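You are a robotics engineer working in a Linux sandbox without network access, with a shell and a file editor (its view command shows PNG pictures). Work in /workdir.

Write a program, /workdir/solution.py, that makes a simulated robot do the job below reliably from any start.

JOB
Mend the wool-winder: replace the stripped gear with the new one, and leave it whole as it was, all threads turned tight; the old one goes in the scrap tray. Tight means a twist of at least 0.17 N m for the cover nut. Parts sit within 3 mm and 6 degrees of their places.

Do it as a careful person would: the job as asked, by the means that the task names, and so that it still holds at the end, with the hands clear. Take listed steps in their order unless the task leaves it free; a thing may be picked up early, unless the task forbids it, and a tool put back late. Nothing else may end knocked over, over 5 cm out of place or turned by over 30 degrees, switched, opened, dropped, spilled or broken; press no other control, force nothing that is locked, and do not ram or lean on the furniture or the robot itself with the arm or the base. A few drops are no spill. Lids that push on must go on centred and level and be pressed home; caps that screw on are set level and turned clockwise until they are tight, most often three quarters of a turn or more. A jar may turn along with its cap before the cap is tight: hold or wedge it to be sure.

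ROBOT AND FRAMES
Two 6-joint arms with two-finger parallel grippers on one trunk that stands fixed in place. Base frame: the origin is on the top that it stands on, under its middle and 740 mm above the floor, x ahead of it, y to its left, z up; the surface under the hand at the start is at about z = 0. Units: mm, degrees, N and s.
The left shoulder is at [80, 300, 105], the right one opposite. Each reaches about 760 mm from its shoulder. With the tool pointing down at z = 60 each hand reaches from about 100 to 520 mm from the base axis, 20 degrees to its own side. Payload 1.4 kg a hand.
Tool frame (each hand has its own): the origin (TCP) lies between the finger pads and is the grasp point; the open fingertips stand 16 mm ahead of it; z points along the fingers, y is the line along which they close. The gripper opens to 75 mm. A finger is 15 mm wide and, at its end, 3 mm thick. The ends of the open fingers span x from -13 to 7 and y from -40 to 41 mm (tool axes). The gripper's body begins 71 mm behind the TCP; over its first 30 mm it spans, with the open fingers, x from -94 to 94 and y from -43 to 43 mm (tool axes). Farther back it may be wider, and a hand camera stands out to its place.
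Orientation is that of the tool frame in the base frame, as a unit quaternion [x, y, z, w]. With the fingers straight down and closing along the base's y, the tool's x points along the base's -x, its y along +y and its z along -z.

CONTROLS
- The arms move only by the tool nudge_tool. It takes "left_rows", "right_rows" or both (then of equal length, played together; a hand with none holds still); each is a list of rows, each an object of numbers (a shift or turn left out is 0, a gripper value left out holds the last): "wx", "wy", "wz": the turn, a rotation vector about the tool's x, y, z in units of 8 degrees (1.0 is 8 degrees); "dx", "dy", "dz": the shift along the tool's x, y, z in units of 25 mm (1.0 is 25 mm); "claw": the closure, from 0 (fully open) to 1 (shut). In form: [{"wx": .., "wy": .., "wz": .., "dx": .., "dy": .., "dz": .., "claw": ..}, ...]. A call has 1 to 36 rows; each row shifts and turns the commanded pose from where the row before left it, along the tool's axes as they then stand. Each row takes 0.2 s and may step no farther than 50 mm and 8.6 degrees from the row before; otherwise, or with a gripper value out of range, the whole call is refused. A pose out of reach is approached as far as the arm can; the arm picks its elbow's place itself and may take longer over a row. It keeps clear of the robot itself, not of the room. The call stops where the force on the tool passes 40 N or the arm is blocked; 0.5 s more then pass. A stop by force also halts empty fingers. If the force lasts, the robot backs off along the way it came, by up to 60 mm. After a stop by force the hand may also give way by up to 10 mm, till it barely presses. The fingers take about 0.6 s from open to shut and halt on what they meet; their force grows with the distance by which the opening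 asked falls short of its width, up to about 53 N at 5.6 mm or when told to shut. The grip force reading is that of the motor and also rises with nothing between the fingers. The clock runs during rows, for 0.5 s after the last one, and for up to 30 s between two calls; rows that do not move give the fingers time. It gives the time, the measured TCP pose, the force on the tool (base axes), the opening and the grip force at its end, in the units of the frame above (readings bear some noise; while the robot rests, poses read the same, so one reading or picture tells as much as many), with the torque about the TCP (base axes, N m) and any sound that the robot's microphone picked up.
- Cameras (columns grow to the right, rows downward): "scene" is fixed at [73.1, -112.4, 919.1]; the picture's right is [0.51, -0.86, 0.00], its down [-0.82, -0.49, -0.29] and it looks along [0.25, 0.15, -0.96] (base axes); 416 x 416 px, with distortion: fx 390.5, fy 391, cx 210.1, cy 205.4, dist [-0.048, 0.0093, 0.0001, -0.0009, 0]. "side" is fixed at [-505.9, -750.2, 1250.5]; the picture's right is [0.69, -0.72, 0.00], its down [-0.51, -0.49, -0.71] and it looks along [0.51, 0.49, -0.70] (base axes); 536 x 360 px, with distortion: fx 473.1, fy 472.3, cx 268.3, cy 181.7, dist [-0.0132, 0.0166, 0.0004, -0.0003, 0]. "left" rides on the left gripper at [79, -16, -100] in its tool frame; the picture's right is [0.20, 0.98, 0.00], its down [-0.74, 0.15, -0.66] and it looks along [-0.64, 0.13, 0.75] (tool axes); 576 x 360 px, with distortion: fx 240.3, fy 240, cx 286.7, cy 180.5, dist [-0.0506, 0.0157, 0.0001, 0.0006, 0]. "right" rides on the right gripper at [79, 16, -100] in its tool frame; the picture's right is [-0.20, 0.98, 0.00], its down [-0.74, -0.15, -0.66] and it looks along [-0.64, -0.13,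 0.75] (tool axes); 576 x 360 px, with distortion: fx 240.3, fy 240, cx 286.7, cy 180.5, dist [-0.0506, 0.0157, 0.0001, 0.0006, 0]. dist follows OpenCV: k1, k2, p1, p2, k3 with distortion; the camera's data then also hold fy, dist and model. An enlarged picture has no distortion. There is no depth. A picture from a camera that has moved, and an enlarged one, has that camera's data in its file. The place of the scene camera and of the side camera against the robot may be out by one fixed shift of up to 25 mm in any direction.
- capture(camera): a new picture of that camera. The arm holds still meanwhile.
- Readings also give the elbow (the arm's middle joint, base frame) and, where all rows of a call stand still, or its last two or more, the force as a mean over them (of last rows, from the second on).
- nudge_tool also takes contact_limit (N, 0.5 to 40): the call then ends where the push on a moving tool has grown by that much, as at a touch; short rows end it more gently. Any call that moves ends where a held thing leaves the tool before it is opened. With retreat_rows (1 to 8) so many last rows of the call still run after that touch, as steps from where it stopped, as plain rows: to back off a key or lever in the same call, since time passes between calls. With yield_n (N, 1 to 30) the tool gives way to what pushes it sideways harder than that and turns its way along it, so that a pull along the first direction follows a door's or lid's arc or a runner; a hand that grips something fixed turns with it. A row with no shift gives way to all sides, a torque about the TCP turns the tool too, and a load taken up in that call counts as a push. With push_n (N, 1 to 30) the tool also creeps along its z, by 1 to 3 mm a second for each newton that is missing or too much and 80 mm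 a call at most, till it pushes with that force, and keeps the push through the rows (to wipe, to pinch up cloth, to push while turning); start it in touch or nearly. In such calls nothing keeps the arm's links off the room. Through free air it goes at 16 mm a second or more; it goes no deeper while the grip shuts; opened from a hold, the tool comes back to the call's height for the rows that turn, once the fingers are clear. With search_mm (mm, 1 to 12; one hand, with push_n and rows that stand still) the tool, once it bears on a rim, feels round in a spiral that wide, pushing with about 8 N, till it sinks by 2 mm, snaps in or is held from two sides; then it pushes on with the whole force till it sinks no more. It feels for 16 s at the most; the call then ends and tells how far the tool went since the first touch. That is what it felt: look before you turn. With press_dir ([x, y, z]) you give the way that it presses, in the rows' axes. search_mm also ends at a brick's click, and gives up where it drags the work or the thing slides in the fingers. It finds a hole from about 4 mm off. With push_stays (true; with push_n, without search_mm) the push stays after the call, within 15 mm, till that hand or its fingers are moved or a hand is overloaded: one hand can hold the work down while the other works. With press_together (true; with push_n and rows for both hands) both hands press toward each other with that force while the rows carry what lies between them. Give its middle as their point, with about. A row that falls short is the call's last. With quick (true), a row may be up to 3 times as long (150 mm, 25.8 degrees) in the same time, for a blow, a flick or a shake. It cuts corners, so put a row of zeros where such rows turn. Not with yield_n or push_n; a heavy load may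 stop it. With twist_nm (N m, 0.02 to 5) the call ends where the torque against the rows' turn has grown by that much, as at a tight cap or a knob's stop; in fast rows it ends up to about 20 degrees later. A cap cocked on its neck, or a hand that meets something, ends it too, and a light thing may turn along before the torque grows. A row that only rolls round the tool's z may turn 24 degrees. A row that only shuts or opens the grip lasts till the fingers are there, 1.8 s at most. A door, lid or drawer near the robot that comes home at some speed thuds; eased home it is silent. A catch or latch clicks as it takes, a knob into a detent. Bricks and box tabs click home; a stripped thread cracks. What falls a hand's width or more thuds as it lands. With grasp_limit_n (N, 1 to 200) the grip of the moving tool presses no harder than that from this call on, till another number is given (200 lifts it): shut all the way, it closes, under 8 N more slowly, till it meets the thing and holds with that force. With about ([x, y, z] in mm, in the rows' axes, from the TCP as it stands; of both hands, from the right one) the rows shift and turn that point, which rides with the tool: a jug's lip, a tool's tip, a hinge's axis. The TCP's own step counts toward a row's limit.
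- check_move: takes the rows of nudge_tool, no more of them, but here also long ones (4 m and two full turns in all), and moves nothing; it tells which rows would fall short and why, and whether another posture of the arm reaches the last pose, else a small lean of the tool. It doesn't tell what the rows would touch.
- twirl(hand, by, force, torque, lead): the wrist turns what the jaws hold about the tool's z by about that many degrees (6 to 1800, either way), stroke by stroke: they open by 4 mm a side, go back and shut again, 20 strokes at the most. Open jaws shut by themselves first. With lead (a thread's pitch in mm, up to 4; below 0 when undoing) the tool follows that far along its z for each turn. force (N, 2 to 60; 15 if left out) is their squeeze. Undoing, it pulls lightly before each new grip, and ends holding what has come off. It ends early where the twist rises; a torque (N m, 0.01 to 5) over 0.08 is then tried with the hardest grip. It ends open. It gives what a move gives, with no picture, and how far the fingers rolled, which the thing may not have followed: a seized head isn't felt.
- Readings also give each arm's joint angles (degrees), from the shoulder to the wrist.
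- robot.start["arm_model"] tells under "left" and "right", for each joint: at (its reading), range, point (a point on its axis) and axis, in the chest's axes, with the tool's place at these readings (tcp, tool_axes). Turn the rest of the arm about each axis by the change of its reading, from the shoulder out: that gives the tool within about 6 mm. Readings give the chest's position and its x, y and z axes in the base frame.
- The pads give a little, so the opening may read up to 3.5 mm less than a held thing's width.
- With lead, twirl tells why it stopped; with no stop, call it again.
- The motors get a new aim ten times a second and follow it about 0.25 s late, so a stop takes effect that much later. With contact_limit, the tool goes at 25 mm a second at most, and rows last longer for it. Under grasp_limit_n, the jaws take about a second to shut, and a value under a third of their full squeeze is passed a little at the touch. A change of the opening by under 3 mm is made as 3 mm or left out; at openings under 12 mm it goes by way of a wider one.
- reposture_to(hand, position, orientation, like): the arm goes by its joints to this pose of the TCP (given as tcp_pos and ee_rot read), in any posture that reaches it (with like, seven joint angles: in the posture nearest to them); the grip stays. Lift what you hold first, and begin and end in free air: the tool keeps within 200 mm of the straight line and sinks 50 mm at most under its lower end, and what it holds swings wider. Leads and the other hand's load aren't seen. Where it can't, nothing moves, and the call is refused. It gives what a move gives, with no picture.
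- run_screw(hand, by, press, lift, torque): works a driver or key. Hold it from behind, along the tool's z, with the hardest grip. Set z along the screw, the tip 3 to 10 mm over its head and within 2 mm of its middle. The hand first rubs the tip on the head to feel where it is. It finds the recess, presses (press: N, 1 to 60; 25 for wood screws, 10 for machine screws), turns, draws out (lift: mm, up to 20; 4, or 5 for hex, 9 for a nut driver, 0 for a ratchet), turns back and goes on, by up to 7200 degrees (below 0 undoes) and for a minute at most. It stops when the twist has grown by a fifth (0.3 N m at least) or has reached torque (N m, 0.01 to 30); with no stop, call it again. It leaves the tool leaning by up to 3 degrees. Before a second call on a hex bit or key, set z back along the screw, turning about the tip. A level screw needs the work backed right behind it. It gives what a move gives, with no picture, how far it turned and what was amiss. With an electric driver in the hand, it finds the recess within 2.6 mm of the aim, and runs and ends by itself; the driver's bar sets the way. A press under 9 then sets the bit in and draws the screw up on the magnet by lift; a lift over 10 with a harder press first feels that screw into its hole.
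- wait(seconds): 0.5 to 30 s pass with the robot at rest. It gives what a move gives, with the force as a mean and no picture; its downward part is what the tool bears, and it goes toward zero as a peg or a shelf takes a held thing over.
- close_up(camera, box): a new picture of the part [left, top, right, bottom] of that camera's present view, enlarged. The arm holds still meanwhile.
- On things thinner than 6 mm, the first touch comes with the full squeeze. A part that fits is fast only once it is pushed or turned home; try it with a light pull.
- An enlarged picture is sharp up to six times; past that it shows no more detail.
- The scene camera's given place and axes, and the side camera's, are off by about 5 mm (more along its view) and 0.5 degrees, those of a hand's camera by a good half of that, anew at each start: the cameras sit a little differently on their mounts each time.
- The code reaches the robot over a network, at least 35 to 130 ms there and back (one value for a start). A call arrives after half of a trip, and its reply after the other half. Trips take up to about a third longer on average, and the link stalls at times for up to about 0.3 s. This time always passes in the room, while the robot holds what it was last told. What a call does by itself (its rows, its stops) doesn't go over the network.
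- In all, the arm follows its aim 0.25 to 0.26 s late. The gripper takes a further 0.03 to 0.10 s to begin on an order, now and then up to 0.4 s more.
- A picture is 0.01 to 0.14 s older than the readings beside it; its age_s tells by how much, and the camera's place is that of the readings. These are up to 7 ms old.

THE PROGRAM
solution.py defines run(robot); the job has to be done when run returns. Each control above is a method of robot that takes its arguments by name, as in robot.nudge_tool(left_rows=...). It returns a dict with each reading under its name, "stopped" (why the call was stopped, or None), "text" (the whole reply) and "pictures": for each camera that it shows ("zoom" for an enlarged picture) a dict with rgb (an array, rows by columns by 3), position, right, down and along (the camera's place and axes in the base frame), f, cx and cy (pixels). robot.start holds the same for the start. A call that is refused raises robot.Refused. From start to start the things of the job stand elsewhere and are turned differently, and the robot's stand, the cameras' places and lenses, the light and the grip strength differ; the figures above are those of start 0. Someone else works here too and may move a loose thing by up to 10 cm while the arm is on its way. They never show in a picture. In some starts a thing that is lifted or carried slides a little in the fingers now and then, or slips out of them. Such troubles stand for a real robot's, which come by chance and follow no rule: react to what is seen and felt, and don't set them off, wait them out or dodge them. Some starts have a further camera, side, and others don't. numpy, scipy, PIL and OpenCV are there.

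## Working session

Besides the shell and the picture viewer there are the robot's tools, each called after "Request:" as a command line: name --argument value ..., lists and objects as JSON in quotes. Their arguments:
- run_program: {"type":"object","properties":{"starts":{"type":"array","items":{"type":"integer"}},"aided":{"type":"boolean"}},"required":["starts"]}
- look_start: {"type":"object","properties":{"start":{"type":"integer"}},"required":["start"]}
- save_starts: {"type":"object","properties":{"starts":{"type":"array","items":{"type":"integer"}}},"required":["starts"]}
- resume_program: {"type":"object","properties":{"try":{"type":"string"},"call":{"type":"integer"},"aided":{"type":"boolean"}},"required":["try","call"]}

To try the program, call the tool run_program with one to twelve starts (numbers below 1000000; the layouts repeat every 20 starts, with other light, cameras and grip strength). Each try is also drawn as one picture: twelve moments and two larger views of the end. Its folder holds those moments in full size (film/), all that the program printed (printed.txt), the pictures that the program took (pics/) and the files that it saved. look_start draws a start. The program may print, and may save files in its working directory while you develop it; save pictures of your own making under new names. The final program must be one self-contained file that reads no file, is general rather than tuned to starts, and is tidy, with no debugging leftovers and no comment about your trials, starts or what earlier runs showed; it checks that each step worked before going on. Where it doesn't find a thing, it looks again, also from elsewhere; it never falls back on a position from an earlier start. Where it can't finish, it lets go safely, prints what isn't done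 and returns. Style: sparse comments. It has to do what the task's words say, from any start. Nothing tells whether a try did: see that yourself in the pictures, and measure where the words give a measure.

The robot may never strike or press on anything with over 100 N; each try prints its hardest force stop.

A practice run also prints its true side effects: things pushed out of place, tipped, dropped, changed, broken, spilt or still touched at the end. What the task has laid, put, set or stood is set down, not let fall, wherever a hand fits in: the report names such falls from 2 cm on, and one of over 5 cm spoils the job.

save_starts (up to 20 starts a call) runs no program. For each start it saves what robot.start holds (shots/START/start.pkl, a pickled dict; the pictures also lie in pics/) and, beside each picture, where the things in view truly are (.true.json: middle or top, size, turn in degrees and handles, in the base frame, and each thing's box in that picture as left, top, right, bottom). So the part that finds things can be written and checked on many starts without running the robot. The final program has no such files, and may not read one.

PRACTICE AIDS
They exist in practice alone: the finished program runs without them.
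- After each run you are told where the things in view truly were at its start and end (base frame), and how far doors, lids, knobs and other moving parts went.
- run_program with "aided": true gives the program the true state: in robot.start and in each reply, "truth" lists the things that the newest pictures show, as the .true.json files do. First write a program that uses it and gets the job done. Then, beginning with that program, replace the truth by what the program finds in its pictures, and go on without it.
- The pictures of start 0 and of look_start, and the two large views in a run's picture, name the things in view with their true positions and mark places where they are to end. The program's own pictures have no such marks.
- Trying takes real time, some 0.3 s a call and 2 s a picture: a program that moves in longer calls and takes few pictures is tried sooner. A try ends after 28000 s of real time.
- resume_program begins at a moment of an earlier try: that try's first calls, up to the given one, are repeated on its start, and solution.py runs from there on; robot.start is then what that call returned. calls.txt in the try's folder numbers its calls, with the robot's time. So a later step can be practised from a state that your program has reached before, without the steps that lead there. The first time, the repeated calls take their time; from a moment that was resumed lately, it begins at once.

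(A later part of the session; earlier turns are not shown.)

```bash
cd /workdir; cat src/a_head* src/c_model* src/f_hand*
```

```text
from functools import lru_cache
from itertools import product

import cv2
import numpy as np
from scipy.spatial import ConvexHull
from scipy.spatial.transform import Rotation

inv = np.linalg.inv
norm = np.linalg.norm


# ---------------------------------------------------------------- frames

def frame(p=(0, 0, 0), R=None):
    T = np.eye(4)
    T[:3, 3] = p
    if R is not None:
        T[:3, :3] = R
    return T


def turn(degrees):
    return Rotation.from_rotvec(np.array(degrees, float), degrees=True).as_matrix()


def turn_of(R):
    return Rotation.from_matrix(R[:3, :3]).as_rotvec(degrees=True)


def flat(x, y, z=0.0, yaw=0.0):
    return frame((x, y, z), turn((0, 0, yaw)))


def raised(T, dz):
    return frame((0, 0, dz)) @ T


def yaw_of(T):
    return float(np.degrees(np.arctan2(T[1, 0] - T[0, 1], T[0, 0] + T[1, 1])))


def tilt_of(T):
    return float(np.degrees(np.arccos(np.clip(T[2, 2], -1, 1))))


def twist(v):
    return frame(v[:3], turn(v[3:]))


def untwist(T):
    return np.r_[T[:3, 3], turn_of(T)]


def put(T, points):
    return np.asarray(points, float) @ T[:3, :3].T + T[:3, 3]


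def wrap(angle, period=360.0):
    return (angle + period / 2) % period - period / 2


def unit(v):
    return v / np.maximum(norm(v, axis=-1, keepdims=True), 1e-9)


def ramp(value, low, high):
    return np.clip((value - low) / (high - low), 0, 1)


# ---------------------------------------------------------------- the things
# The winder's frame has x along the base toward the yarn guide and z up from the table.
# A part's own frame has its origin under its axis, at its foot.

BOARD_TOP, COVER_FOOT, NUT_FOOT, HUB_TOP, STUD_TOP, PIN_TOP = 6.0, 39.4, 44.4, 56.4, 54.5, 37.5
STUD_X, DRIVE_X, IDLER_X, SPINDLE_X, HANDLE_X = (-106.1, 76.0), -52.1, -7.15, 22.85, 1.0
PITCH, THREAD, TIGHT = 1.0, 6.7, 0.17

BASE = [Block((-129.8, -42.4, 6), (129.8, 42.4, 19.65), 'blue', shiny=True),
        Lathe([(1.8, 20), (1.8, 82)], None, (122, 30.5)),
        Hull([(x, 30 + 8.2 * np.cos(a), 89 + 8.2 * np.sin(a)) for x in (120, 124) for a in np.arange(12) * np.pi / 6]),
        Lathe([(28.3, 20), (28.3, 30)], None, (DRIVE_X, 0)), Lathe([(13.2, 20), (13.2, 30)], None, (SPINDLE_X, 0)),
        Lathe([(3, 20), (3, PIN_TOP - 1), (2, PIN_TOP)], 'metal', (IDLER_X, 0), False)]
BASE += [Lathe(profile, look, (x, 0), False) for x in (DRIVE_X, SPINDLE_X) for profile, look in (
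    ([(9, 30), (9, 37.5)], None), ([(6.95, 38), (6.95, HUB_TOP - 1), (6, HUB_TOP)], 'black'))]
BASE += [Lathe(profile, look, (x, 0), False) for x in STUD_X for profile, look in (
    ([(8, 20), (8, 38)], None), ([(8, 39.5), (8, 39.6)], 'metal'),
    ([(2.85, 39.6), (2.85, STUD_TOP - 1), (2, STUD_TOP)], 'metal'))]
COVER = [Block((-106.95, -19.9, 0), (106.95, 19.9, 5), 'metal', shiny=True),
         Block((-3.7, -15.8, 5), (5.7, 15.8, 19), 'black', 1.0)]
NUT = [prism(10, [(10.3, 0), (12.5, 2.6), (12.5, 15), (10.4, 18)], 'black')]
WHEEL = [Lathe([(26, 0), (27, 1), (27, 12), (25, 14)], 'red'),
         Lathe([(5.2, 14), (5.2, 36), (4, 37.6)], 'wood', (-18, 0), False)]
CONE = [Lathe([(25, 0), (25, 4.2), (17.1, 4.2), (13.75, 71.5), (11, 76)], 'cream')]
OLD_GEAR, NEW_GEAR = ([Teeth(24, 16.1, 19.2, 10, look), Lathe([(8, 10), (8, 17.2), (7.2, 18), (3.3, 18), (3.3, 17)], look)]
                      for look in ('yellow', 'white'))
TRAY = [Block((-50, -42.5, 0), (50, 42.5, 4), None)]
TRAY += [Block((x, -42.5, 4), (x + 3, 42.5, 22), None) for x in (-50, 47)]
TRAY += [Block((-50, y, 4), (50, y + 3, 22), None) for y in (-42.5, 39.5)]
LEAFLET = np.array([(x, 155 + 0.33 * z, z) for x in range(-420, 421, 20) for z in range(0, 270, 15)], float)


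def finger_slices(width, cuts):
    """cuts: along the tool's z, the span in x and the thickness."""
    return [Hull([(x, side * (width / 2 + y), z) for z, x0, x1, thick in pair for x in (x0, x1) for y in (0, thick)])
            for side in (-1, 1) for pair in zip(cuts, cuts[1:])]


@lru_cache(None)
def finger_solids(width):
    return finger_slices(width, [(16, -9, 6, 3), (-25, -32, 9, 12), (-55, -60, 11, 28), (-75, -90, 12, 28)]) + [
        Block((-90, -70, -80), (14, 70, -70), None)]


@lru_cache(None)
def hand_solids(width):
    cuts = [(16, -6, 7, 3), (-20, -31, 9, 11), (-40, -51, 10, 20), (-53, -92, 11, 28), (-72, -92, 12, 28)]
    return finger_slices(width, cuts) + [Block((-95, -48, -95), (12, 48, -71), None),
                                         Block((-100, -38, -215), (-8, 38, -95), None),
                                         Block((-8, -34, -135), (100, 34, -82), None)]


@lru_cache(None)
def hand_skin(width):
    return skin_of(hand_solids(width), 12)


def fingertips(width):
    cuts = [(16, -3.9, 5.9, 0.2, 2.25), (14.5, -4.5, 6.5, -0.3, 2.75), (0, -18.7, 6.5, 0, 5.3)]
    return [(Hull([(x, side * (width / 2 + y), z) for z, x0, x1, y0, y1 in cuts for x in (x0, x1) for y in (y0, y1)],
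                  'dark'), np.eye(4)) for side in (-1, 1)]


class Setback(Exception):
    """A step didn't work as planned."""


class Arm:
    """Takes and gives poses as the tool truly stands, so far as the belief knows it."""

    def __init__(self, robot, belief, name):
        self.robot, self.belief, self.name, self.slot = robot, belief, name, 18 * (name == 'right')
        self.chain = Chain(robot.start['arm_model'][name], np.array(robot.start['chest position']))
        self.foot = self.chain.points[0, :2]
        self.held, self.heard = None, ''
        self.note(robot.start)
        self.lens = View(robot.start['pictures'][name])
        self.mount = self.camera_seat = inv(self.read) @ self.lens.T

    def note(self, reply):
        mine = {key[len(self.name) + 1:]: value for key, value in reply.items() if key.startswith(self.name + '_')}
        self.read = frame(mine['tcp_pos'], Rotation.from_quat(mine['ee_rot']).as_matrix())
        self.q, self.width = np.array(mine['joint angles'])[JOINTS], mine['grip_width']
        self.force, self.torque = np.array(mine.get('mean force', mine['force'])), np.array(mine['wrist_torque'])
        self.stopped = reply['stopped']
        self.heard += reply.get('heard') or ''

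    def pose(self):
        return self.belief.tool(self, self.read, self.q)

    def camera(self):
        return self.pose() @ self.belief.seat(self)

    def skin(self):
        return put(self.pose(), hand_skin(round(self.width)))

    def azimuth(self, p):
        return float(np.degrees(np.arctan2(p[1] - self.foot[1], p[0] - self.foot[0])))

    def slack(self, T):
        """How far the joints keep from their limits at a pose."""
        q = self.chain.solve(T)
        return -1.0 if q is None else self.chain.slack(q - self.belief.x[self.slot:self.slot + 6])

    def leaned(self, T):
        """The pose, leaning outward as far as it has to for the wrist to get there."""
        outward = turn((0, 0, self.azimuth(T[:3, 3])))[:, 1]
        for lean in range(0, 60, 3):
            leaning = frame(T[:3, 3], turn(-lean * outward) @ T[:3, :3])
            q = self.chain.solve(leaning)
            if q is not None and q[3] - self.belief.x[self.slot + 3] < self.chain.limits[3, 1] - 3:
                return leaning
        return T

    def line(self, A, B, mm=30.0, degrees=8.0):
        """Poses from A to B, swinging round the arm's foot and rolling the way that the wrist can."""
        def numbers(T):
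            tilt = unit(np.cross((0, 0, -1), T[:3, 2])) * (180 - tilt_of(T))
            yaw = tool_yaw(frame(R=turn(-tilt)) @ T)
            azimuth = self.azimuth(T[:3, 3])
            return np.r_[azimuth, norm(T[:2, 3] - self.foot), T[2, 3], tilt[:2], azimuth + wrap(yaw - azimuth)]

        def pose(azimuth, radius, z, tilt_x, tilt_y, yaw):
            return frame(put(flat(*self.foot, z, azimuth), (radius, 0, 0)),
                         turn((tilt_x, tilt_y, 0)) @ downward((0, 0, 0), yaw)[:3, :3])

        a, b = numbers(A), numbers(B)
        count = int(max(norm((B - A)[:3, 3]) / mm, norm((b - a)[3:]) / degrees)) + 2
        steps = np.r_[0.5, np.ones(count - 2), 0.5]
        return [pose(*v) for v in a + np.outer(np.cumsum(steps) / steps.sum(), b - a)]

    def reading_for(self, T, q):
        read = T
        for _ in range(2):
            q = self.chain.solve(read, q)
            if q is None:
                raise Setback('a pose is out of reach')
            read = read @ inv(self.belief.tool(self, read, q)) @ T
        return read, q

    def bearing(self, T, force, at=(0, 0, 0)):
        """Where to aim the soft joints so that the tool, held at T, bears with this force at a point of its own."""
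        q = self.chain.solve(T, self.q)
        reached, axes, points = self.chain.forward(q)
        torques = np.cross(axes, put(T, at) - points) @ force / 1000
        return self.chain.forward(q + np.degrees(torques / STIFFNESS))[0] @ inv(reached) @ T

    def nudge(self, rows, **options):
        for first in range(0, len(rows), 36):
            self.note(self.robot.nudge_tool(**{self.name + '_rows': rows[first:first + 36]}, **options))
            if self.held and self.width < self.held.width - 5:
                raise Setback(f'the {self.held.name} has slipped out')
            if self.stopped:
                return False
        return True

    def rows(self, poses, aim=None, split=True):
        """Rows through the poses, from where the tool is or else from where it was last aimed."""
        last, q = (self.read, self.q) if aim is None else self.reading_for(aim, self.q)
        rows = []
        for T in poses:
            read, q = self.reading_for(T, q)
            step = untwist(inv(last) @ read) / (25, 25, 25, 8, 8, 8)
            count = int(split * max(norm(step[:3]) / 1.95, norm(step[3:]) / 1.07)) + 1
            rows += [dict(zip(('dx', 'dy', 'dz', 'wx', 'wy', 'wz'), map(float, step / count)))] * count
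            last = read
        return rows

    def follow(self, poses, aim=None, **options):
        return self.nudge(self.rows(poses, aim), **options)

    def go(self, T, mm=30.0, aim=None, **options):
        return self.follow(self.line(self.pose() if aim is None else aim, T, mm), aim, **options)

    def bear(self, T, force, aim, at=(0, 0, 0)):
        """Pull up, or with a force below 0 push down, keeping the pose T; gives the new aim."""
        goal = self.bearing(T, np.array([0.0, 0, force]), at)
        self.go(goal, 1.5, aim)
        say('   bear', self.name, force, (self.pose() - T)[:3, 3], turn_of(self.pose() @ inv(T)), self.force, self.width)
        return goal

    def lower(self, T, beyond):
        """Go down toward a pose, or that far beyond it, till something is met; gives the height over it."""
        height = np.inf
        for _ in range(4):
            met = not self.go(raised(T, -beyond), 1.2, contact_limit=5)
            height, before = (self.pose() - T)[2, 3], height
            say('   lower', (self.pose() - T)[:3, 3], turn_of(self.pose() @ inv(T)), self.force, met)
            if not met or height < 1 or before - height < 1:
                break
        return height

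    def settle(self, T, within=0.4, tries=4):
        for _ in range(tries):
            miss = untwist(inv(T) @ self.pose())
            if norm(miss[:2]) < within and abs(miss[2]) < 1.5 and norm(miss[3:]) < 0.6:
                break
            self.follow([T])

    def jaws(self, width, force=200):
        self.nudge([{'claw': float(np.clip(1 - width / 75, 0, 1))}], grasp_limit_n=force)

    def look(self, spots=(), whole=True):
        """Pictures of the hand's camera: the whole view and an enlarged one of each (point, size) in it."""
        views = [View(self.robot.capture(camera=self.name)['pictures'][self.name])] if whole else []
        back, size = inv(self.camera()), self.lens.size
        for point, mm in spots:
            P = put(back, point)
            uv = self.lens.project(P)
            if P[2] > 30 and self.lens.inside(uv, -20):
                half = size * np.clip(mm * self.lens.f / P[2] / size[1], 1 / 6, 0.7) / 2
                uv = np.clip(uv, half, size - half)
                box = [int(v) for v in np.r_[uv - half, uv + half]]
                views.append(View(self.robot.close_up(camera=self.name, box=box)['pictures']['zoom']))
        if views:
            self.read = views[-1].T @ inv(self.mount)
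        return views

    def find_fingertips(self):
        """The camera's true seat, from the open fingertips in its view."""
        tool = self.pose()
        views = self.look([(put(tool, (0, side * self.width / 2, 6)), 50) for side in (-1, 1)])
        fit = Fit(views, fingertips(self.width), inv(self.camera_seat), [3, 3, 3, 0.3, 0.3, 0.3], (), (0, 0, 10))
        say('tips', '%.2f %.2f' % (fit.match_of(fit.solid == 0), fit.match_of(fit.solid == 1)), inv(fit.T)[:3, 3])
        found = min(fit.match_of(fit.solid == side) for side in (0, 1)) > 0.65
        if found:
            self.camera_seat = inv(fit.T)
        return found
```

```bash
cd /workdir; cat src/g_bench* src/h_handling*
```

```text
# ---------------------------------------------------------------- the bench

class Part:
    """T is its pose in the frame of its holder: the winder, an arm or, with None, the bench.

    It is gripped across its width with the TCP at the height grip, goes onto a peg that ends at the height peg,
    and looks the same after a turn by period.
    """

    def __init__(self, name, solids, seat, grip=0.0, width=0.0, peg=0.0, period=360):
        self.name, self.solids, self.seat, self.grip, self.width = name, solids, seat, grip, width
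        self.peg, self.period, self.holder, self.T = peg, period, 'winder', seat
        self.skin, self.hulls = skin_of(solids), [planes_of(solid.points) for solid in solids]
        self.height, self.half = self.skin[:, 2].max(), np.abs(self.skin[:, :2]).max(0)
        look = solids[0].look
        body = skin_of([solid for solid in solids if solid.look == look])
        inner = (0.85 * body + 0.15 * body.mean(0))[::len(body) // 50 + 1]
        self.marks = [(look, True, inner), (look, False, outline(*self.half + 6 + 0.5 * body[0, 2], body[0, 2] / 2, 24))]


class Bench:
    """Where everything is, and the looks that keep it known."""

    def __init__(self, robot):
        self.robot, self.belief = robot, Belief()
        self.left, self.right = self.arms = [Arm(robot, self.belief, name) for name in ('left', 'right')]
        self.base = Part('base', BASE, np.eye(4))
        self.cover = Part('cover', COVER, flat(np.mean(STUD_X), 0, COVER_FOOT), 22.5, 9.5, HUB_TOP)
        self.nuts = [Part('cover nut', NUT, flat(x, 0, NUT_FOOT), 21, 24, STUD_TOP, 36) for x in STUD_X]
        self.wheel = Part('hand wheel', WHEEL, flat(DRIVE_X, 0, 46.4), 17.5, 53.5, HUB_TOP)
        self.cone = Part('cone', CONE, flat(SPINDLE_X, 0, 46.4), 48, 29, HUB_TOP)
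        self.old, self.new = (Part(name, solids, flat(IDLER_X, 0, 20, 7.5), 27.2, 15.5, PIN_TOP, 15)
                              for name, solids in (('stripped gear', OLD_GEAR), ('new gear', NEW_GEAR)))
        self.tray = Part('tray', TRAY, np.eye(4))
        self.parts = [self.base, self.cover, *self.nuts, self.wheel, self.cone, self.old, self.new, self.tray]
        self.new.holder = self.tray.holder = None
        self.board = flat(0, 0, -999)

    def other(self, arm):
        return self.right if arm is self.left else self.left

    def pose_of(self, part):
        if part.holder is None:
            return part.T
        return (self.belief.winder() if part.holder == 'winder' else part.holder.pose()) @ part.T

    def assign(self, part, holder, T=None):
        """Note the part's holder, and its pose in the base frame if that has changed."""
        T = self.pose_of(part) if T is None else T
        for arm in self.arms:
            arm.held = part if arm is holder else None if arm.held is part else arm.held
        part.holder, part.T = holder, np.eye(4)
        part.T = inv(self.pose_of(part)) @ T

    def ground(self, point):
        return BOARD_TOP * bool((np.abs(put(inv(self.board), point)[:2]) < (375, 145)).all())

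    def obstacles(self, arm, skip=(), other_hand=True):
        points = [put(self.pose_of(part), part.skin) for part in self.parts
                  if part not in skip and part.holder is not arm]
        points += [self.other(arm).skin()] * other_hand
        return np.vstack(points + [put(self.board, LEAFLET)])

    @staticmethod
    def clearance(points, poses, width, load=None, most=20.0):
        """How near the hand, and a part that it holds, comes to the points."""
        hulls, least = [solid.pieces[0] for solid in hand_solids(round(width))], most
        for T in poses:
            local = (points - T[:3, 3]) @ T[:3, :3]
            near = local[local[:, 2] < 16 + most]
            near = near[(np.abs(near[:, :2]) < (100 + most, 70 + most)).all(1)]
            least = min(least, gap_to(hulls, near))
            if load:
                near = put(inv(load.T), local)
                least = min(least, gap_to(load.hulls, near[near[:, 2] > -most]))
        return least

    def screens(self, arm, parts):
        """All that may hide the parts from the arm's camera, in that camera's frame."""
        back = inv(arm.camera())
        found = [(solid, back @ self.pose_of(part)) for part in self.parts if part not in parts
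                 for solid in part.solids]
        return found + [(solid, back @ other.pose()) for other in self.arms
                        for solid in finger_solids(round(other.width))]

    def sight_winder(self, arm, rough=False):
        """Bring the belief up to date from the hand's camera; False if that doesn't show the winder."""
        winder = self.belief.winder()
        parts = [part for part in self.parts if part.holder == 'winder']
        solids = [(solid, part.T) for part in parts for solid in part.solids]
        centre = np.clip(put(inv(winder), arm.pose()[:3, 3]), (-110, -40, 40), (110, 40, 40))
        views = arm.look([(put(winder, (x, 0, 30)), 100) for x in (-95, -10, 85)])
        screens, fits = self.screens(arm, parts), []
        for span in (0, 20, 130)[rough:]:
            guess = inv(arm.camera()) @ winder
            if span:
                found, _ = search(views[0], arm.camera(), MARKS['base'], 0, winder[:2, 3], (span, span),
                                  yaw_of(winder) + np.linspace(-1, 1, 13) * (6 + span / 4), 3 + span / 20)
                guess = Fit(views[:1], solids, inv(arm.camera()) @ found, [10, 10, 10, 5, 5, 5], screens, centre,
                            (16, 8, 3)).T
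            fits.append(Fit(views, solids, guess, [3, 3, 3, 1, 1, 1], screens, centre, (5, 2, 1)))
            if fits[-1].match > 0.6:
                break
        fit = max(fits, key=lambda fit: fit.match)
        say('   winder tries', ['%.2f' % f.match for f in fits], fit.count) if len(fits) > 1 else 0
        seen = fit.match > 0.48 and fit.count > 150
        if seen:
            self.belief.update(arm, fit, centre)
        return seen

    def sight(self, arm, part, sigma=(3, 3, 3, 0.7, 0.7, 5)):
        """Bring a part's pose up to date from enlarged views; False if it isn't near where it was thought."""
        T, middle = self.pose_of(part), part.height / 2
        spots = [(x, 0, 5) for x in (-80, 0, 80)] if part is self.cover else [(0, 0, middle)]
        views = arm.look([(put(T, spot), 10 + 2 * np.hypot(part.half[1], middle)) for spot in spots], False)
        solids, screens = [(solid, np.eye(4)) for solid in part.solids], self.screens(arm, [part])
        phases = (0, -part.period / 3, part.period / 3) if part.period < 360 else (0,)
        fits = [Fit(views, solids, inv(arm.camera()) @ T @ flat(0, 0, 0, yaw), sigma, screens, (0, 0, middle),
                    (4, 1.8, 0.8)) for yaw in phases]
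        fit = max(fits, key=lambda fit: fit.match + 0.03 * (fit is fits[0]))
        say('   sight', self.robot.n, part.name, '%.2f' % fit.match, fit.count, untwist(inv(T) @ arm.camera() @ fit.T), brief(arm.camera() @ fit.T))
        keep_fit(self, arm, part, fit)
        seen = fit.match > 0.45 and fit.count > 20
        if seen:
            self.assign(part, part.holder, arm.camera() @ fit.T)
        return seen

    def spot(self, arm, part, view, span):
        """Seek a loose part in the hand's view, that far round its last place."""
        last = part.T
        yaws = yaw_of(last) + (np.linspace(-1, 1, 13) * (6 + span / 3) if part is self.cover else np.zeros(1))
        part.T, score = search(view, arm.camera(), part.marks, self.ground(last[:3, 3]), last[:2, 3], (span, span), yaws, 4,
                               self.screens(arm, [part]))
        say('   spot', part.name, span, '%.2f' % score, brief(part.T), 'was', brief(last))
        if score > 0.25 and self.sight(arm, part, (5, 5, 5, 1, 1, 8)):
            return True
        part.T = last
        return False


# ---------------------------------------------------------------- handling

class Handling(Bench):
    """Ways, grasps and free places, and taking up and setting down."""

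    def way(self, arm, start, goal):
        """Corners of a way that goes up as little as clears everything, across and down."""
        other, points = self.other(arm), self.obstacles(arm)
        lowest = max(start[2, 3], goal[2, 3], 24 + (arm.held.T[2, 3] if arm.held else 28))
        for height, aside in product(np.arange(lowest, 260, 8), (0, 90)):
            ends = []
            for T in (start, goal):
                over = arm.leaned(raised(T, height - T[2, 3]))
                if aside and norm((T - other.pose())[:3, 3]) < 250:
                    ends.append([raised(T, 20), arm.leaned(frame((0, aside * np.sign(arm.foot[1]), 0)) @ raised(over, 20))])
                else:
                    ends.append([T, over])
            if (self.clearance(points, arm.line(ends[0][1], ends[1][1], 12), arm.width, arm.held) > 7
                    and all(self.clearance(other.skin() if A is start or A is goal else points, arm.line(A, B, 12),
                                           arm.width, arm.held) > 4 for A, B in ends)):
                return [start, *ends[0], *ends[1][::-1], goal]
        raise Setback('there is no free way')

    def travel(self, arm, goal):
        start = arm.pose()
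        near = norm((goal - start)[:2, 3]) < 15 and norm(turn_of(inv(start) @ goal)) < 10
        corners = [start, goal] if near else self.way(arm, start, goal)
        poses = [T for A, B in zip(corners, corners[1:]) if norm(untwist(inv(A) @ B)) > 0.1 for T in arm.line(A, B)]
        if not arm.follow([arm.leaned(T) for T in poses[:-1]] + [goal]) or norm((arm.pose() - goal)[:3, 3]) > 12:
            raise Setback('the hand was stopped on its way')

    def rest(self, arm):
        side = np.sign(arm.foot[1])
        self.travel(arm, downward((210, side * 490, 150), side * 50))

    def make_way_for(self, arm):
        if abs(self.other(arm).pose()[1, 3]) < 470:
            self.rest(self.other(arm))

    @staticmethod
    def viewpoints(arm, point, back, z, rolls):
        poses = [downward(put(flat(point[0], point[1], z, yaw), (-back, 0, 0)), yaw)
                 for yaw in arm.azimuth(point) + np.array(rolls)]
        return [T for T in map(arm.leaned, poses) if norm(T[:2, 3] - arm.foot) > 110 and arm.slack(T) > 2]

    @staticmethod
    def reaches(arm, T, most=440):
        return 100 < norm(T[:2, 3] - arm.foot) < most

    @staticmethod
    def opening(part):
        return min(75, part.width + 20)

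    @staticmethod
    def standoff(part):
        """How far over its grasp the fingertips are clear of a part."""
        return max(26, part.height + 24 - part.grip)

    def ease(self, arm, T, part, points):
        """How well the open hand gets to a pose and up from it: 1 with room to spare, below 0 not at all."""
        room = self.clearance(points, [raised(T, dz) for dz in (0, 12, 25)], self.opening(part))
        return min(1, (room - 1.5) / 8, (min(arm.slack(T), arm.slack(raised(T, 20))) - 2) / 6)

    def easiest(self, arm, part, options):
        """Of the options, each with the tool's poses that it calls for, those that serve, the best first."""
        points, found = self.obstacles(arm, [part]), []
        for option, poses in options:
            ease = min(self.ease(arm, T, part, points) for T in poses)
            roll = max(abs(wrap(tool_yaw(T) - arm.azimuth(T[:3, 3]))) for T in poses)
            if ease > 0:
                found.append((ease - roll / 1000, option))
        if not found:
            raise Setback(f'the hand has no room at the {part.name}')
        return [option for _, option in sorted(found, key=lambda item: -item[0])]

    def grasps(self, arm, part, places):
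        """The grasps, in the part's frame, that serve at all these poses of it."""
        if part is self.cover:
            grasps = [downward((HANDLE_X, 0, part.grip), yaw) for yaw in (90, 270)]
        else:
            grasps = [downward((0, 0, part.grip), yaw) for yaw in range(0, 360, 10)]
        return self.easiest(arm, part, [(grasp, [T @ grasp for T in places]) for grasp in grasps])

    def free_places(self, part, near, more=(), users=()):
        """Poses where the part stands clear of all else and in the users' reach, the handiest first.

        They lie on the board or, for the parts that show up on wood, on the table just beyond its left end.
        """
        def cells(points):
            index = np.clip(np.round(points[..., 1::-1] / 4 + (37, 130)), 0, (74, 225)).astype(int)
            return index[..., 0], index[..., 1]

        back, surface, empty = inv(self.board), np.zeros((75, 226), np.uint8), np.ones((75, 226), np.uint8)
        surface[4:-4, 39:-4] = 1
        surface[4:-4, 1:35] = part in (self.wheel, self.cover, *self.nuts)
        for other, T in [(other, self.pose_of(other)) for other in self.parts if other is not part] + list(more):
            empty[cells(put(back @ T, other.skin))] = 0
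        inside, free = (4 * cv2.distanceTransform(area, cv2.DIST_L2, 5) for area in (surface, empty))
        spots = np.array([(x, y, -BOARD_TOP * (x < -370)) for x in range(-504, 361, 12) for y in range(-132, 133, 12)])
        for user in users:
            spots = spots[np.abs(norm(put(self.board, spots)[:, :2] - user.foot, axis=1) - 300) < 130]
        rim, found = part.skin[part.skin[:, 2] < 3][::3], []
        wanted = {self.cone: 65, self.cover: 25}.get(part, 40)
        for swing in range(-90, 91, 15) if part is self.cover else [0]:
            yaw = yaw_of(back @ self.pose_of(part)) + swing
            under = cells(spots[:, None] + rim @ turn((0, 0, yaw)).T)
            room, edge = free[under].min(1), inside[under].min(1)
            cost = norm(put(self.board, spots)[:, :2] - near, axis=1) + 6 * np.maximum(wanted - room, 0)
            cost += 4 * np.maximum(25 - edge, 0) - spots[:, 2] * (40 if part is self.cover else 10) + abs(swing) / 3
            found += [(cost[k], self.board @ flat(*spots[k], yaw)) for k in np.flatnonzero((room > 14) & (edge > 5))]
        return [T for _, T in sorted(found, key=lambda item: item[0])]

    def roomy_place(self, part, near, users, kept):
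        """The handiest free place at which each user's hand has room, or None."""
        points = [np.vstack([self.obstacles(arm, [part], False)] + [put(T, other.skin) for other, T in kept])
                  for arm in users]

        def handiest(arm, around, T):
            grasp = inv(part.T) if part.holder is arm else downward((0, 0, part.grip), 90)
            turns = [arm.azimuth(T[:3, 3]) + roll - tool_yaw(T @ grasp) for roll in (0, 70, -70)]
            options = [T @ flat(0, 0, 0, yaw) for yaw in turns] if part.period < 360 else [T]
            return max(((self.ease(arm, P @ grasp, part, around), P) for P in options), key=lambda item: item[0])

        best, best_ease = None, 0
        for rank, T in enumerate(self.free_places(part, near, kept, users)):
            found = [handiest(arm, around, T) for arm, around in zip(users, points)]
            if min(ease for ease, _ in found) > best_ease:
                best, best_ease = found[0][1], min(ease for ease, _ in found)
            if best_ease > max(0, 0.999 - rank / 100):
                break
        return best

    def parking(self, arm, shared=False):
        """A place for what the arm holds that leaves room for the cover and for passing the gears between the arms."""
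        part, kept = arm.held, []
        if not shared and self.new.holder != 'winder':
            place = self.roomy_place(self.new, (250, -40), self.arms, kept)
            kept += [(self.wheel, place)] * (place is not None)
        if self.cover.holder == self.old.holder == 'winder':
            place = self.roomy_place(self.cover, self.belief.winder()[:2, 3], [self.left], kept)
            kept += [(self.cover, place)] * (place is not None)
        for count in range(len(kept), -1, -1):
            place = self.roomy_place(part, self.pose_of(part)[:2, 3], [arm] + [self.other(arm)] * shared, kept[:count])
            if place is not None:
                return place
        raise Setback(f'there is no room for the {part.name}')

    def locate(self, arm, part):
        arm.jaws(75)
        for T in self.viewpoints(arm, part.T[:3, 3], 40, 130, (0, 60, -60, 105, -105))[:2]:
            self.travel(arm, T)
            view = arm.look()[0]
            if self.spot(arm, part, view, 16) or self.spot(arm, part, view, 130):
                return
        raise Setback(f'the {part.name} is not to be seen')

    def approach(self, arm, part, grasp):
        """Bring the open fingers round a part, by sight."""
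        arm.jaws(self.opening(part))
        for _ in range(2):
            thought = self.pose_of(part)
            self.travel(arm, arm.leaned(raised(thought @ grasp, self.standoff(part))))
            if not (self.sight_winder(arm) if part.holder == 'winder' else self.sight(arm, part)):
                raise Setback(f'the {part.name} is not where it was')
            if norm((self.pose_of(part) - thought)[:3, 3]) < 6:
                break
        T = self.pose_of(part) @ grasp
        self.travel(arm, arm.leaned(raised(T, self.standoff(part) - 5)))
        for _ in range(2):
            arm.go(T, 4, contact_limit=8)
            if (arm.pose() - T)[2, 3] < 3:
                break
        else:
            raise Setback(f'the hand does not get down to the {part.name}')
        arm.settle(T)
        say('   at grasp', untwist(inv(T) @ arm.pose()), arm.force)

    @staticmethod
    def grip(arm, part, force):
        arm.jaws(0, force)
        if abs(arm.width - part.width) > 3:
            raise Setback(f'the fingers have missed the {part.name}')

    def seize(self, arm, part, grasp):
        self.approach(arm, part, grasp)
        self.grip(arm, part, 40)
        self.assign(part, arm)
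        part.T[1, 3] -= put(part.T, grasp[:3, 3])[1]

    def check_grip(self, arm):
        part = arm.held
        if not (self.sight(arm, part, (1.2, 1.2, 1.2, 1, 1, 4)) or self.sight(arm, part, (5, 5, 5, 8, 8, 8))):
            raise Setback(f'the {part.name} has shifted in the fingers')

    def pick_up(self, arm, part, place=None):
        """Take a loose part; if it lies too far off, the other arm fetches it first."""
        other = self.other(arm)
        if not self.reaches(arm, part.T):
            if not self.reaches(other, part.T):
                raise Setback(f'the {part.name} is out of reach')
            self.pick_up(other, part)
            self.set_down(other, self.parking(other, True))
        self.make_way_for(arm)
        self.locate(arm, part)
        self.seize(arm, part, self.grasps(arm, part, [part.T] + [place] * (place is not None))[0])
        arm.go(raised(arm.pose(), 16))
        self.check_grip(arm)

    def let_go(self, arm, holder):
        part = arm.held
        self.assign(part, holder)
        arm.jaws(self.opening(part))
        arm.go(arm.leaned(raised(arm.pose(), self.standoff(part))))

    def set_down(self, arm, place):
        part = arm.held
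        self.travel(arm, raised(place @ inv(part.T), 18))
        self.check_grip(arm)
        T = place @ inv(part.T)
        self.travel(arm, raised(T, 11))
        if not -11 < arm.lower(T, 14) < 9:
            raise Setback(f'the {part.name} does not come to stand at its place')
        self.let_go(arm, None)
        if not self.sight(arm, part):
            raise Setback(f'the {part.name} does not stand where it was set')
        tell(self, part.name, cam=arm.name)

    def offer(self, arm, seat):
        """Bring the held part square over its peg, by sight; gives the tool's pose for its seat."""
        part = arm.held
        for height in [HUB_TOP + 12] + [part.peg + 2.5] * 4:
            over = raised(seat, height - seat[2, 3])
            goal = arm.leaned(self.belief.winder() @ over @ inv(part.T))
            self.travel(arm, goal)
            arm.settle(goal, 0.3)
            if not self.sight_winder(arm):
                raise Setback('the winder is not to be seen')
            self.check_grip(arm)
            miss = untwist(inv(self.belief.winder() @ over) @ self.pose_of(part))
            say('   offer', height, miss)
            if height < HUB_TOP + 12 and norm(miss[:2]) + np.radians(abs(miss[5])) * part.half[0] / 2 < 0.7:
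                break
        return self.belief.winder() @ seat @ inv(part.T)

    def slip_on(self, arm, seat):
        """Lower the held part onto its peg; gives the tool's pose for its seat."""
        part = arm.held
        T = self.offer(arm, seat)
        entered = part.peg - seat[2, 3] - 1.5
        if arm.lower(T, 2) > entered:
            raise Setback(f'the {part.name} does not go onto its peg')
        return T
```

```bash
cd /workdir; cat src/i_job*
```

```text
# ---------------------------------------------------------------- the job

class Job(Handling):
    def survey(self):
        view = View(self.robot.capture(camera='scene')['pictures']['scene'])
        self.board, _ = search(view, view.T, MARKS['board'], BOARD_TOP, (300, 0), (100, 200), range(-102, -77, 4), 8)
        middle = self.board[:2, 3]
        winder, _ = search(view, view.T, MARKS['base'] + MARKS['winder'], 0, middle, (150, 370), range(-180, 180, 10), 12)
        self.tray.T, _ = search(view, view.T, MARKS['tray'], BOARD_TOP, middle, (190, 400), range(-180, 0, 12), 10)
        self.new.T, _ = search(view, view.T, MARKS['new gear'], BOARD_TOP, middle, (170, 400), [0], 5)
        self.belief.set_winder(winder)

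    def prepare(self):
        for arm in self.arms:
            arm.jaws(75)
            self.rest(arm)
        self.survey()
        for arm in self.arms:
            for y in (400, 340, 280):
                self.travel(arm, downward((230, y * np.sign(arm.foot[1]), 150), 0))
                if arm.find_fingertips():
                    break
            else:
                raise Setback('a camera does not show its fingertips')
        surveyed = self.belief.winder()
        for arm, x, back, roll in ((self.left, -40, 40, 0), (self.left, -90, 40, 45), (self.left, 40, 40, -45),
                                   (self.right, 60, 110, 0), (self.right, 100, 70, -50)):
            self.make_way_for(arm)
            for T in self.viewpoints(arm, put(self.belief.winder(), (x, 0, 0)), back, 155, [roll]):
                self.travel(arm, T)
                if not self.sight_winder(arm, roll == 0) and roll == 0:
                    raise Setback('the winder is not to be seen')
        self.rest(self.right)
        shift = frame((self.belief.winder() - surveyed)[:3, 3])
        self.board, self.tray.T, self.new.T = shift @ self.board, shift @ self.tray.T, shift @ self.new.T

    def hold_poses(self, arm, spots, hands):
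        """Poses in which the shut hand bears on the winder: (merit, room from the other hand, pose, tip)."""
        points = np.vstack([put(self.pose_of(part), part.skin) for part in self.parts] + [put(self.board, LEAFLET)])
        others, found = np.vstack([put(T, hand_skin(75)) for T in hands]), []
        for (rank, spot), lean, swing, roll in product(enumerate(put(self.belief.winder(), spots)), range(20, 61, 10),
                                                       range(-60, 61, 20), range(-100, 101, 25)):
            R = turn((0, 0, arm.azimuth(spot) + swing)) @ turn((0, -lean, 0)) @ downward(spot, roll - swing)[:3, :3]
            tip = np.r_[np.clip(-30 * R[2, :2], (-4, -2.5), (5, 2.5)), 16]
            T = frame(spot - R @ tip, R)
            room = self.clearance(others, [T, raised(T, 20)], 0, most=50)
            ease = min(1, (room - 5) / 25)
            if ease > 0.2:
                ease = min(ease, (self.clearance(points, [raised(T, 12), raised(T, 30)], 0) - 3) / 5)
            if ease > 0.2:
                ease = min(ease, (min(arm.slack(T), arm.slack(raised(T, 30))) - 2) / 8)
            if ease > 0.2:
                found.append((ease * (1.2 - lean / 100 - abs(swing) / 1000 - rank / 6), room, T, tip))
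        return sorted(found, key=lambda item: -item[0])

    def allowed_together(self, hold, grasp):
        """Whether the robot lets its hands come as near each other as that."""
        closer = frame(4 * unit((grasp - hold)[:3, 3]) - (0, 0, 3)) @ hold
        right = self.right.rows(self.right.line(self.right.pose(), closer, 150, 40), split=False)
        left = self.left.rows([raised(grasp, -2)], split=False)
        still = [{'dz': 0.0}]
        reply = self.robot.check_move(left_rows=still * len(right) + left, right_rows=right + still)
        say('   check', len(right), reply['text'][:300].replace('\n', ' | '))
        return f'row {len(right)}' not in reply['text'] and f'row {len(right) + 1}' not in reply['text']

    def hold_down(self, spots, grasp):
        """The right hand presses the winder to the board; gives its pose and aim."""
        arm, winder, least = self.right, self.belief.winder(), 0
        arm.jaws(0, 20)
        for _, room, T, tip in self.hold_poses(arm, spots, [grasp, raised(grasp, 26)]):
            if room > least:
                say('   hold', room, brief(T), put(inv(winder) @ T, tip))
                if self.allowed_together(T, grasp):
                    break
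                least = min(room + 2, 49)
        else:
            raise Setback('there is no room to hold the winder down')
        for height in (70, 25):
            self.travel(arm, arm.leaned(raised(self.belief.winder() @ inv(winder) @ T, height)))
            self.sight_winder(arm)
        T = self.belief.winder() @ inv(winder) @ T
        arm.go(raised(T, 6))
        arm.settle(raised(T, 6), 0.8)
        if abs(arm.lower(T, 7)) > 5:
            raise Setback('the right hand has missed the winder')
        aim = T = arm.pose()
        for force in (8, 16, 24):
            aim = arm.bear(T, -force, aim, tip)
        return T, aim

    def pull_off(self, part, spots):
        if part.holder != 'winder':
            return
        arm, other, seated = self.left, self.right, self.pose_of(part)
        grasps = self.grasps(arm, part, [seated])
        grasp = min(grasps[:len(grasps) * 3 // 4 + 1], key=lambda G: put(G, hand_skin(75))[:, 0].max())
        arm.jaws(self.opening(part))
        self.travel(arm, arm.leaned(raised(seated @ grasp, self.standoff(part))))
        if not self.sight_winder(arm) or norm((self.pose_of(part) - seated)[:3, 3]) > 10:
            raise Setback('the winder is not where it was')
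        hold, hold_aim = self.hold_down(spots, seated @ grasp)
        self.seize(arm, part, grasp)
        aim = T = arm.pose()
        arm.heard = ''
        for force in range(4, 45, 4):
            aim = arm.bear(T, force, aim)
            if 'pop' in arm.heard or (arm.pose() - T)[2, 3] > 7 or arm.force[2] < -28:
                break
        if 'pop' not in arm.heard and arm.force[2] < -5:
            arm.go(T, 2, aim)
            self.let_go(arm, 'winder')
            part.T = part.seat
            raise Setback(f'the {part.name} does not come off')
        arm.go(raised(T, 22), 4)
        tell(self, 'base', part.name)
        other.go(hold, 1.5, hold_aim)
        other.go(raised(other.pose(), 12), 4)
        self.rest(other)
        self.check_grip(arm)
        self.set_down(arm, self.parking(arm))

    def lift_off(self, part, shared=False):
        if part.holder != 'winder':
            return
        arm = self.left
        self.make_way_for(arm)
        self.seize(arm, part, self.grasps(arm, part, [self.pose_of(part)])[0])
        clear = raised(arm.pose(), part.peg + 6 - part.seat[2, 3])
        if not any(arm.go(clear, 2, contact_limit=8) for _ in range(2)):
            self.let_go(arm, 'winder')
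            raise Setback(f'the {part.name} sticks')
        self.check_grip(arm)
        self.set_down(arm, self.parking(arm, shared))

    def scrap(self, part):
        arm = self.right
        self.pick_up(arm, part)
        for T in self.viewpoints(arm, self.tray.T[:3, 3], -10, 115, (0, 60, -60, 105, -105))[:2]:
            self.travel(arm, T)
            view = arm.look()[0]
            tray, score = search(view, arm.camera(), MARKS['tray'], BOARD_TOP, self.tray.T[:2, 3], (120, 120),
                                 yaw_of(self.tray.T) + np.arange(-30, 31, 10), 8, self.screens(arm, [self.tray]))
            say('   tray', '%.2f' % score, brief(tray), 'was', brief(self.tray.T))
            if score > 0.3:
                break
        else:
            raise Setback('the scrap tray is not to be seen')
        self.tray.T = tray
        places = [flat(*tray[:2, 3], BOARD_TOP + 4, yaw) for yaw in range(0, 360, 15)]
        self.set_down(arm, self.easiest(arm, part, [(T, [T @ inv(part.T)]) for T in places])[0])

    def sits(self, part):
        """Whether the part, seen from the hand above it, is in its seat."""
        arm = self.left
        if not (self.sight_winder(arm) and self.sight(arm, part, (1.5, 1.5, 2, 1, 1, 4))):
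            return False
        miss = untwist(inv(part.seat) @ part.T)
        say('   seat', miss)
        tell(self, 'base', part.name)
        return max(norm(miss[:2]), miss[2]) < 2.8 and norm(miss[3:5]) < 4

    def check_seat(self, part):
        if not self.sits(part):
            raise Setback(f'the {part.name} is not in its seat')
        part.T = part.seat @ flat(0, 0, 0, yaw_of(inv(part.seat) @ part.T))

    def lay_on(self, part):
        arm = self.left
        self.lift_off(part)
        self.pick_up(arm, part, self.belief.winder() @ part.seat if part.period == 360 else None)
        seats = [part.seat @ flat(0, 0, 0, yaw) for yaw in range(0, 360, part.period)]
        self.slip_on(arm, self.easiest(arm, part, [(S, [self.belief.winder() @ S @ inv(part.T)]) for S in seats])[0])
        self.let_go(arm, 'winder')
        self.check_seat(part)

    def press_on(self, part):
        arm = self.left
        arm.heard = ''
        if part.holder == 'winder':
            self.seize(arm, part, self.grasps(arm, part, [self.pose_of(part)])[0])
            T = arm.pose()
        else:
            self.pick_up(arm, part, self.belief.winder() @ part.seat)
            T = self.slip_on(arm, part.seat)
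        aim = arm.pose()
        for force in range(4, 37, 4):
            home = 'snap' in arm.heard
            aim = arm.bear(raised(T, (arm.pose() - T)[2, 3]), -force, aim)
            if home or arm.force[2] > 29:
                break
        arm.go(T, 2, aim)
        self.let_go(arm, 'winder')
        self.check_seat(part)

    def nut_grasp(self, nut, sense, firm):
        """The pose from which the hand can turn a nut farthest one way, and by how much.

        Light grips stay high enough for the fingers to pass over the yarn guide.
        """
        arm, points, best, span = self.left, self.obstacles(self.left, [nut]), [], []
        rise = max(nut.T[2, 3] - NUT_FOOT, 0) if nut.holder == 'winder' else THREAD
        p = put(self.belief.winder() @ nut.seat, (0, 0, max(nut.grip + rise, 0 if firm else 26)))
        for yaw in arm.azimuth(p) + sense * np.arange(-120, 121, 4):
            T = downward(p, yaw)
            span = span + [yaw] if self.clearance(points, [T], nut.width + 8) > 2.5 and arm.slack(T) > 3.5 else []
            best = max(best, span, key=len)
        if len(best) < 8:
            raise Setback('the hand has no room to turn the cover nut')
        return downward(p, best[0]), best[-1] - best[0]

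    def grip_nut(self, nut, sense, firm):
        arm = self.left
        T, by = self.nut_grasp(nut, sense, firm)
        arm.jaws(nut.width + 8)
        over = [raised(P, max(arm.pose()[2, 3], T[2, 3]) - P[2, 3]) for P in (arm.pose(), T)]
        arm.follow([over[0], *arm.line(*over), T])
        arm.settle(T, 0.8, 2)
        self.grip(arm, nut, 200 if firm else 25)
        return T, by

    def turn_nut(self, nut, T, by, push=0.0, **options):
        """Turn the gripped nut from the tool's pose T along its thread; gives the last pose aimed at."""
        arm, stud = self.left, frame(put(self.belief.winder(), nut.seat[:3, 3]))
        poses = [stud @ flat(0, 0, PITCH * angle / 360, angle) @ inv(stud) @ T
                 for angle in np.linspace(0, by, int(abs(by) / 8.2) + 2)[1:]]
        arm.follow([arm.bearing(P, np.array([0, 0, -push])) for P in poses] if push else poses, T, **options)
        turned = by / 2 + wrap(tool_yaw(arm.pose()) - tool_yaw(T) - by / 2)
        nut.T = nut.T @ flat(0, 0, PITCH * turned / 360, turned)
        say('   turned %.0f of %.0f rise %.2f' % (turned, by, nut.T[2, 3] - NUT_FOOT), (arm.pose() - poses[-1])[:3, 3], arm.force, arm.torque, arm.width)
        return poses[-1]

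    def nut_comes_off(self, T):
        arm = self.left
        aim = arm.bear(T, 7, T)
        if arm.force[2] > -3 and any(arm.go(raised(T, 12), 1.2, contact_limit=4) for _ in range(2)):
            return True
        arm.go(T, 2, None if arm.stopped else aim)
        return False

    def unscrew(self, nut):
        if nut.holder != 'winder':
            return
        arm, firm, turned = self.left, True, 0
        self.make_way_for(arm)
        T, by = self.nut_grasp(nut, 1, True)
        self.approach(arm, nut, inv(self.pose_of(nut)) @ downward(T[:3, 3], tool_yaw(T) + by / 2))
        while turned < 12 * 360:
            T, by = self.grip_nut(nut, 1, firm)
            T, turned = self.turn_nut(nut, T, by), turned + by
            firm = arm.torque[2] < -0.18
            nut.T[2, 3] = NUT_FOOT if firm else min(nut.T[2, 3], NUT_FOOT + THREAD)
            if nut.T[2, 3] > NUT_FOOT + THREAD - 0.3 and self.nut_comes_off(T):
                break
        else:
            raise Setback('the cover nut does not come off')
        self.assign(nut, arm, raised(self.pose_of(nut), (arm.pose() - T)[2, 3]))
        arm.jaws(0, 40)
        self.check_grip(arm)
        self.set_down(arm, self.parking(arm))

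    def tighten(self, nut, idle):
        """Creep on till the twist, less what the wrist reads when idle, is well over the one asked."""
        arm, felt = self.left, [0, 0]
        T, by = self.grip_nut(nut, -1, True)
        for step in range(int(-by / 2.5)):
            T = self.turn_nut(nut, T, -2.5)
            felt.append(arm.torque[2] - idle)
            if np.mean(felt[-3:]) > 1.5 * TIGHT:
                return True
            if step > 10 and np.mean(felt[-3:]) < 0.4 * TIGHT or step > 24:
                break
        return False

    def screw_on(self, nut):
        arm, idle, turned = self.left, [], 0
        if nut.holder == 'winder':
            nut.T = raised(nut.seat, np.clip(nut.T[2, 3] - NUT_FOOT, 0, THREAD))
            self.unscrew(nut)
        self.pick_up(arm, nut)
        T, by = self.nut_grasp(nut, -1, False)
        seat = nut.seat @ flat(0, 0, 0, tool_yaw(T) - 4 - tool_yaw(self.belief.winder() @ nut.seat @ inv(nut.T)))
        T = self.slip_on(arm, seat)
        T, by = raised(T, (arm.pose() - T)[2, 3]), by + 4
        self.assign(nut, 'winder', self.belief.winder() @ raised(seat, THREAD))
        while turned < 12 * 360:
            self.turn_nut(nut, T, by, 3.0 * (turned < 400), twist_nm=0.13)
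            turned -= by
            if not arm.stopped and arm.torque[2] < 0.18:
                idle.append(arm.torque[2])
            elif self.tighten(nut, np.median(idle or [0.05])):
                break
            T, by = self.grip_nut(nut, -1, False)
        else:
            raise Setback('the cover nut does not get tight')
        arm.jaws(nut.width + 8)
        arm.go(raised(arm.pose(), self.standoff(nut)))
        nut.T[2, 3] = NUT_FOOT
        self.check_seat(nut)

    def recover(self):
        """Get the hands free and away, and find the winder again."""
        for arm in self.arms:
            if arm.held and arm.width < arm.held.width - 5:
                part, T = arm.held, self.pose_of(arm.held)
                self.assign(part, None, flat(*T[:2, 3], BOARD_TOP, yaw_of(T)))
                checkpoint(self, 'dropped ' + part.name)
            if not arm.held and arm.width > 3:
                arm.jaws(min(75, arm.width + 10))
            arm.go(arm.leaned(raised(arm.pose(), np.clip(150 - arm.pose()[2, 3], 0, 25))), 3, contact_limit=10)
        for arm in self.arms:
            if arm.held:
                self.make_way_for(arm)
                self.set_down(arm, self.parking(arm))

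    def attempt(self, step, *things):
        for tries in range(5):
            try:
                if tries:
                    self.recover()
                say('=====', step.__name__, getattr(things[0], 'name', '') if things else '', 'n', self.robot.n, 't %.0f' % self.robot.t, time.strftime('%H:%M:%S'))
                step(*things)
                checkpoint(self, step.__name__)
                return True
            except (Setback, self.robot.Refused) as trouble:
                print('Setback:', trouble)
                say('SETBACK', trouble); tell(self, ''); checkpoint(self, 'setback')
        return False

    def plan(self):
        return [('find the things', self.prepare),
                ('take the cone off', self.pull_off, self.cone, [(112, -8, 19.7)]),
                ('take the hand wheel off', self.pull_off, self.wheel, [(47, 0, NUT_FOOT), (76, 0, NUT_FOOT + 18)]),
                *[('undo a cover nut', self.unscrew, nut) for nut in self.nuts],
                ('take the cover off', self.lift_off, self.cover),
                ('take the stripped gear out', self.lift_off, self.old, True),
                ('put it in the scrap tray', self.scrap, self.old),
                ('fit the new gear', self.lay_on, self.new),
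                ('put the cover on', self.lay_on, self.cover),
                *[('screw a cover nut tight', self.screw_on, nut) for nut in self.nuts],
                ('press the hand wheel on', self.press_on, self.wheel),
                ('press the cone on', self.press_on, self.cone)]

    def withdraw(self):
        for arm in self.arms:
            self.rest(arm)

    def work(self, steps):
        while steps and self.attempt(*steps[0][1:]):
            steps.pop(0)
        if steps:
            print('Not done:', '; '.join(step[0] for step in steps))
            self.attempt(self.recover)
        self.attempt(self.withdraw)


def run(robot):
    job = Job(robot)
    job.work(job.plan())
```

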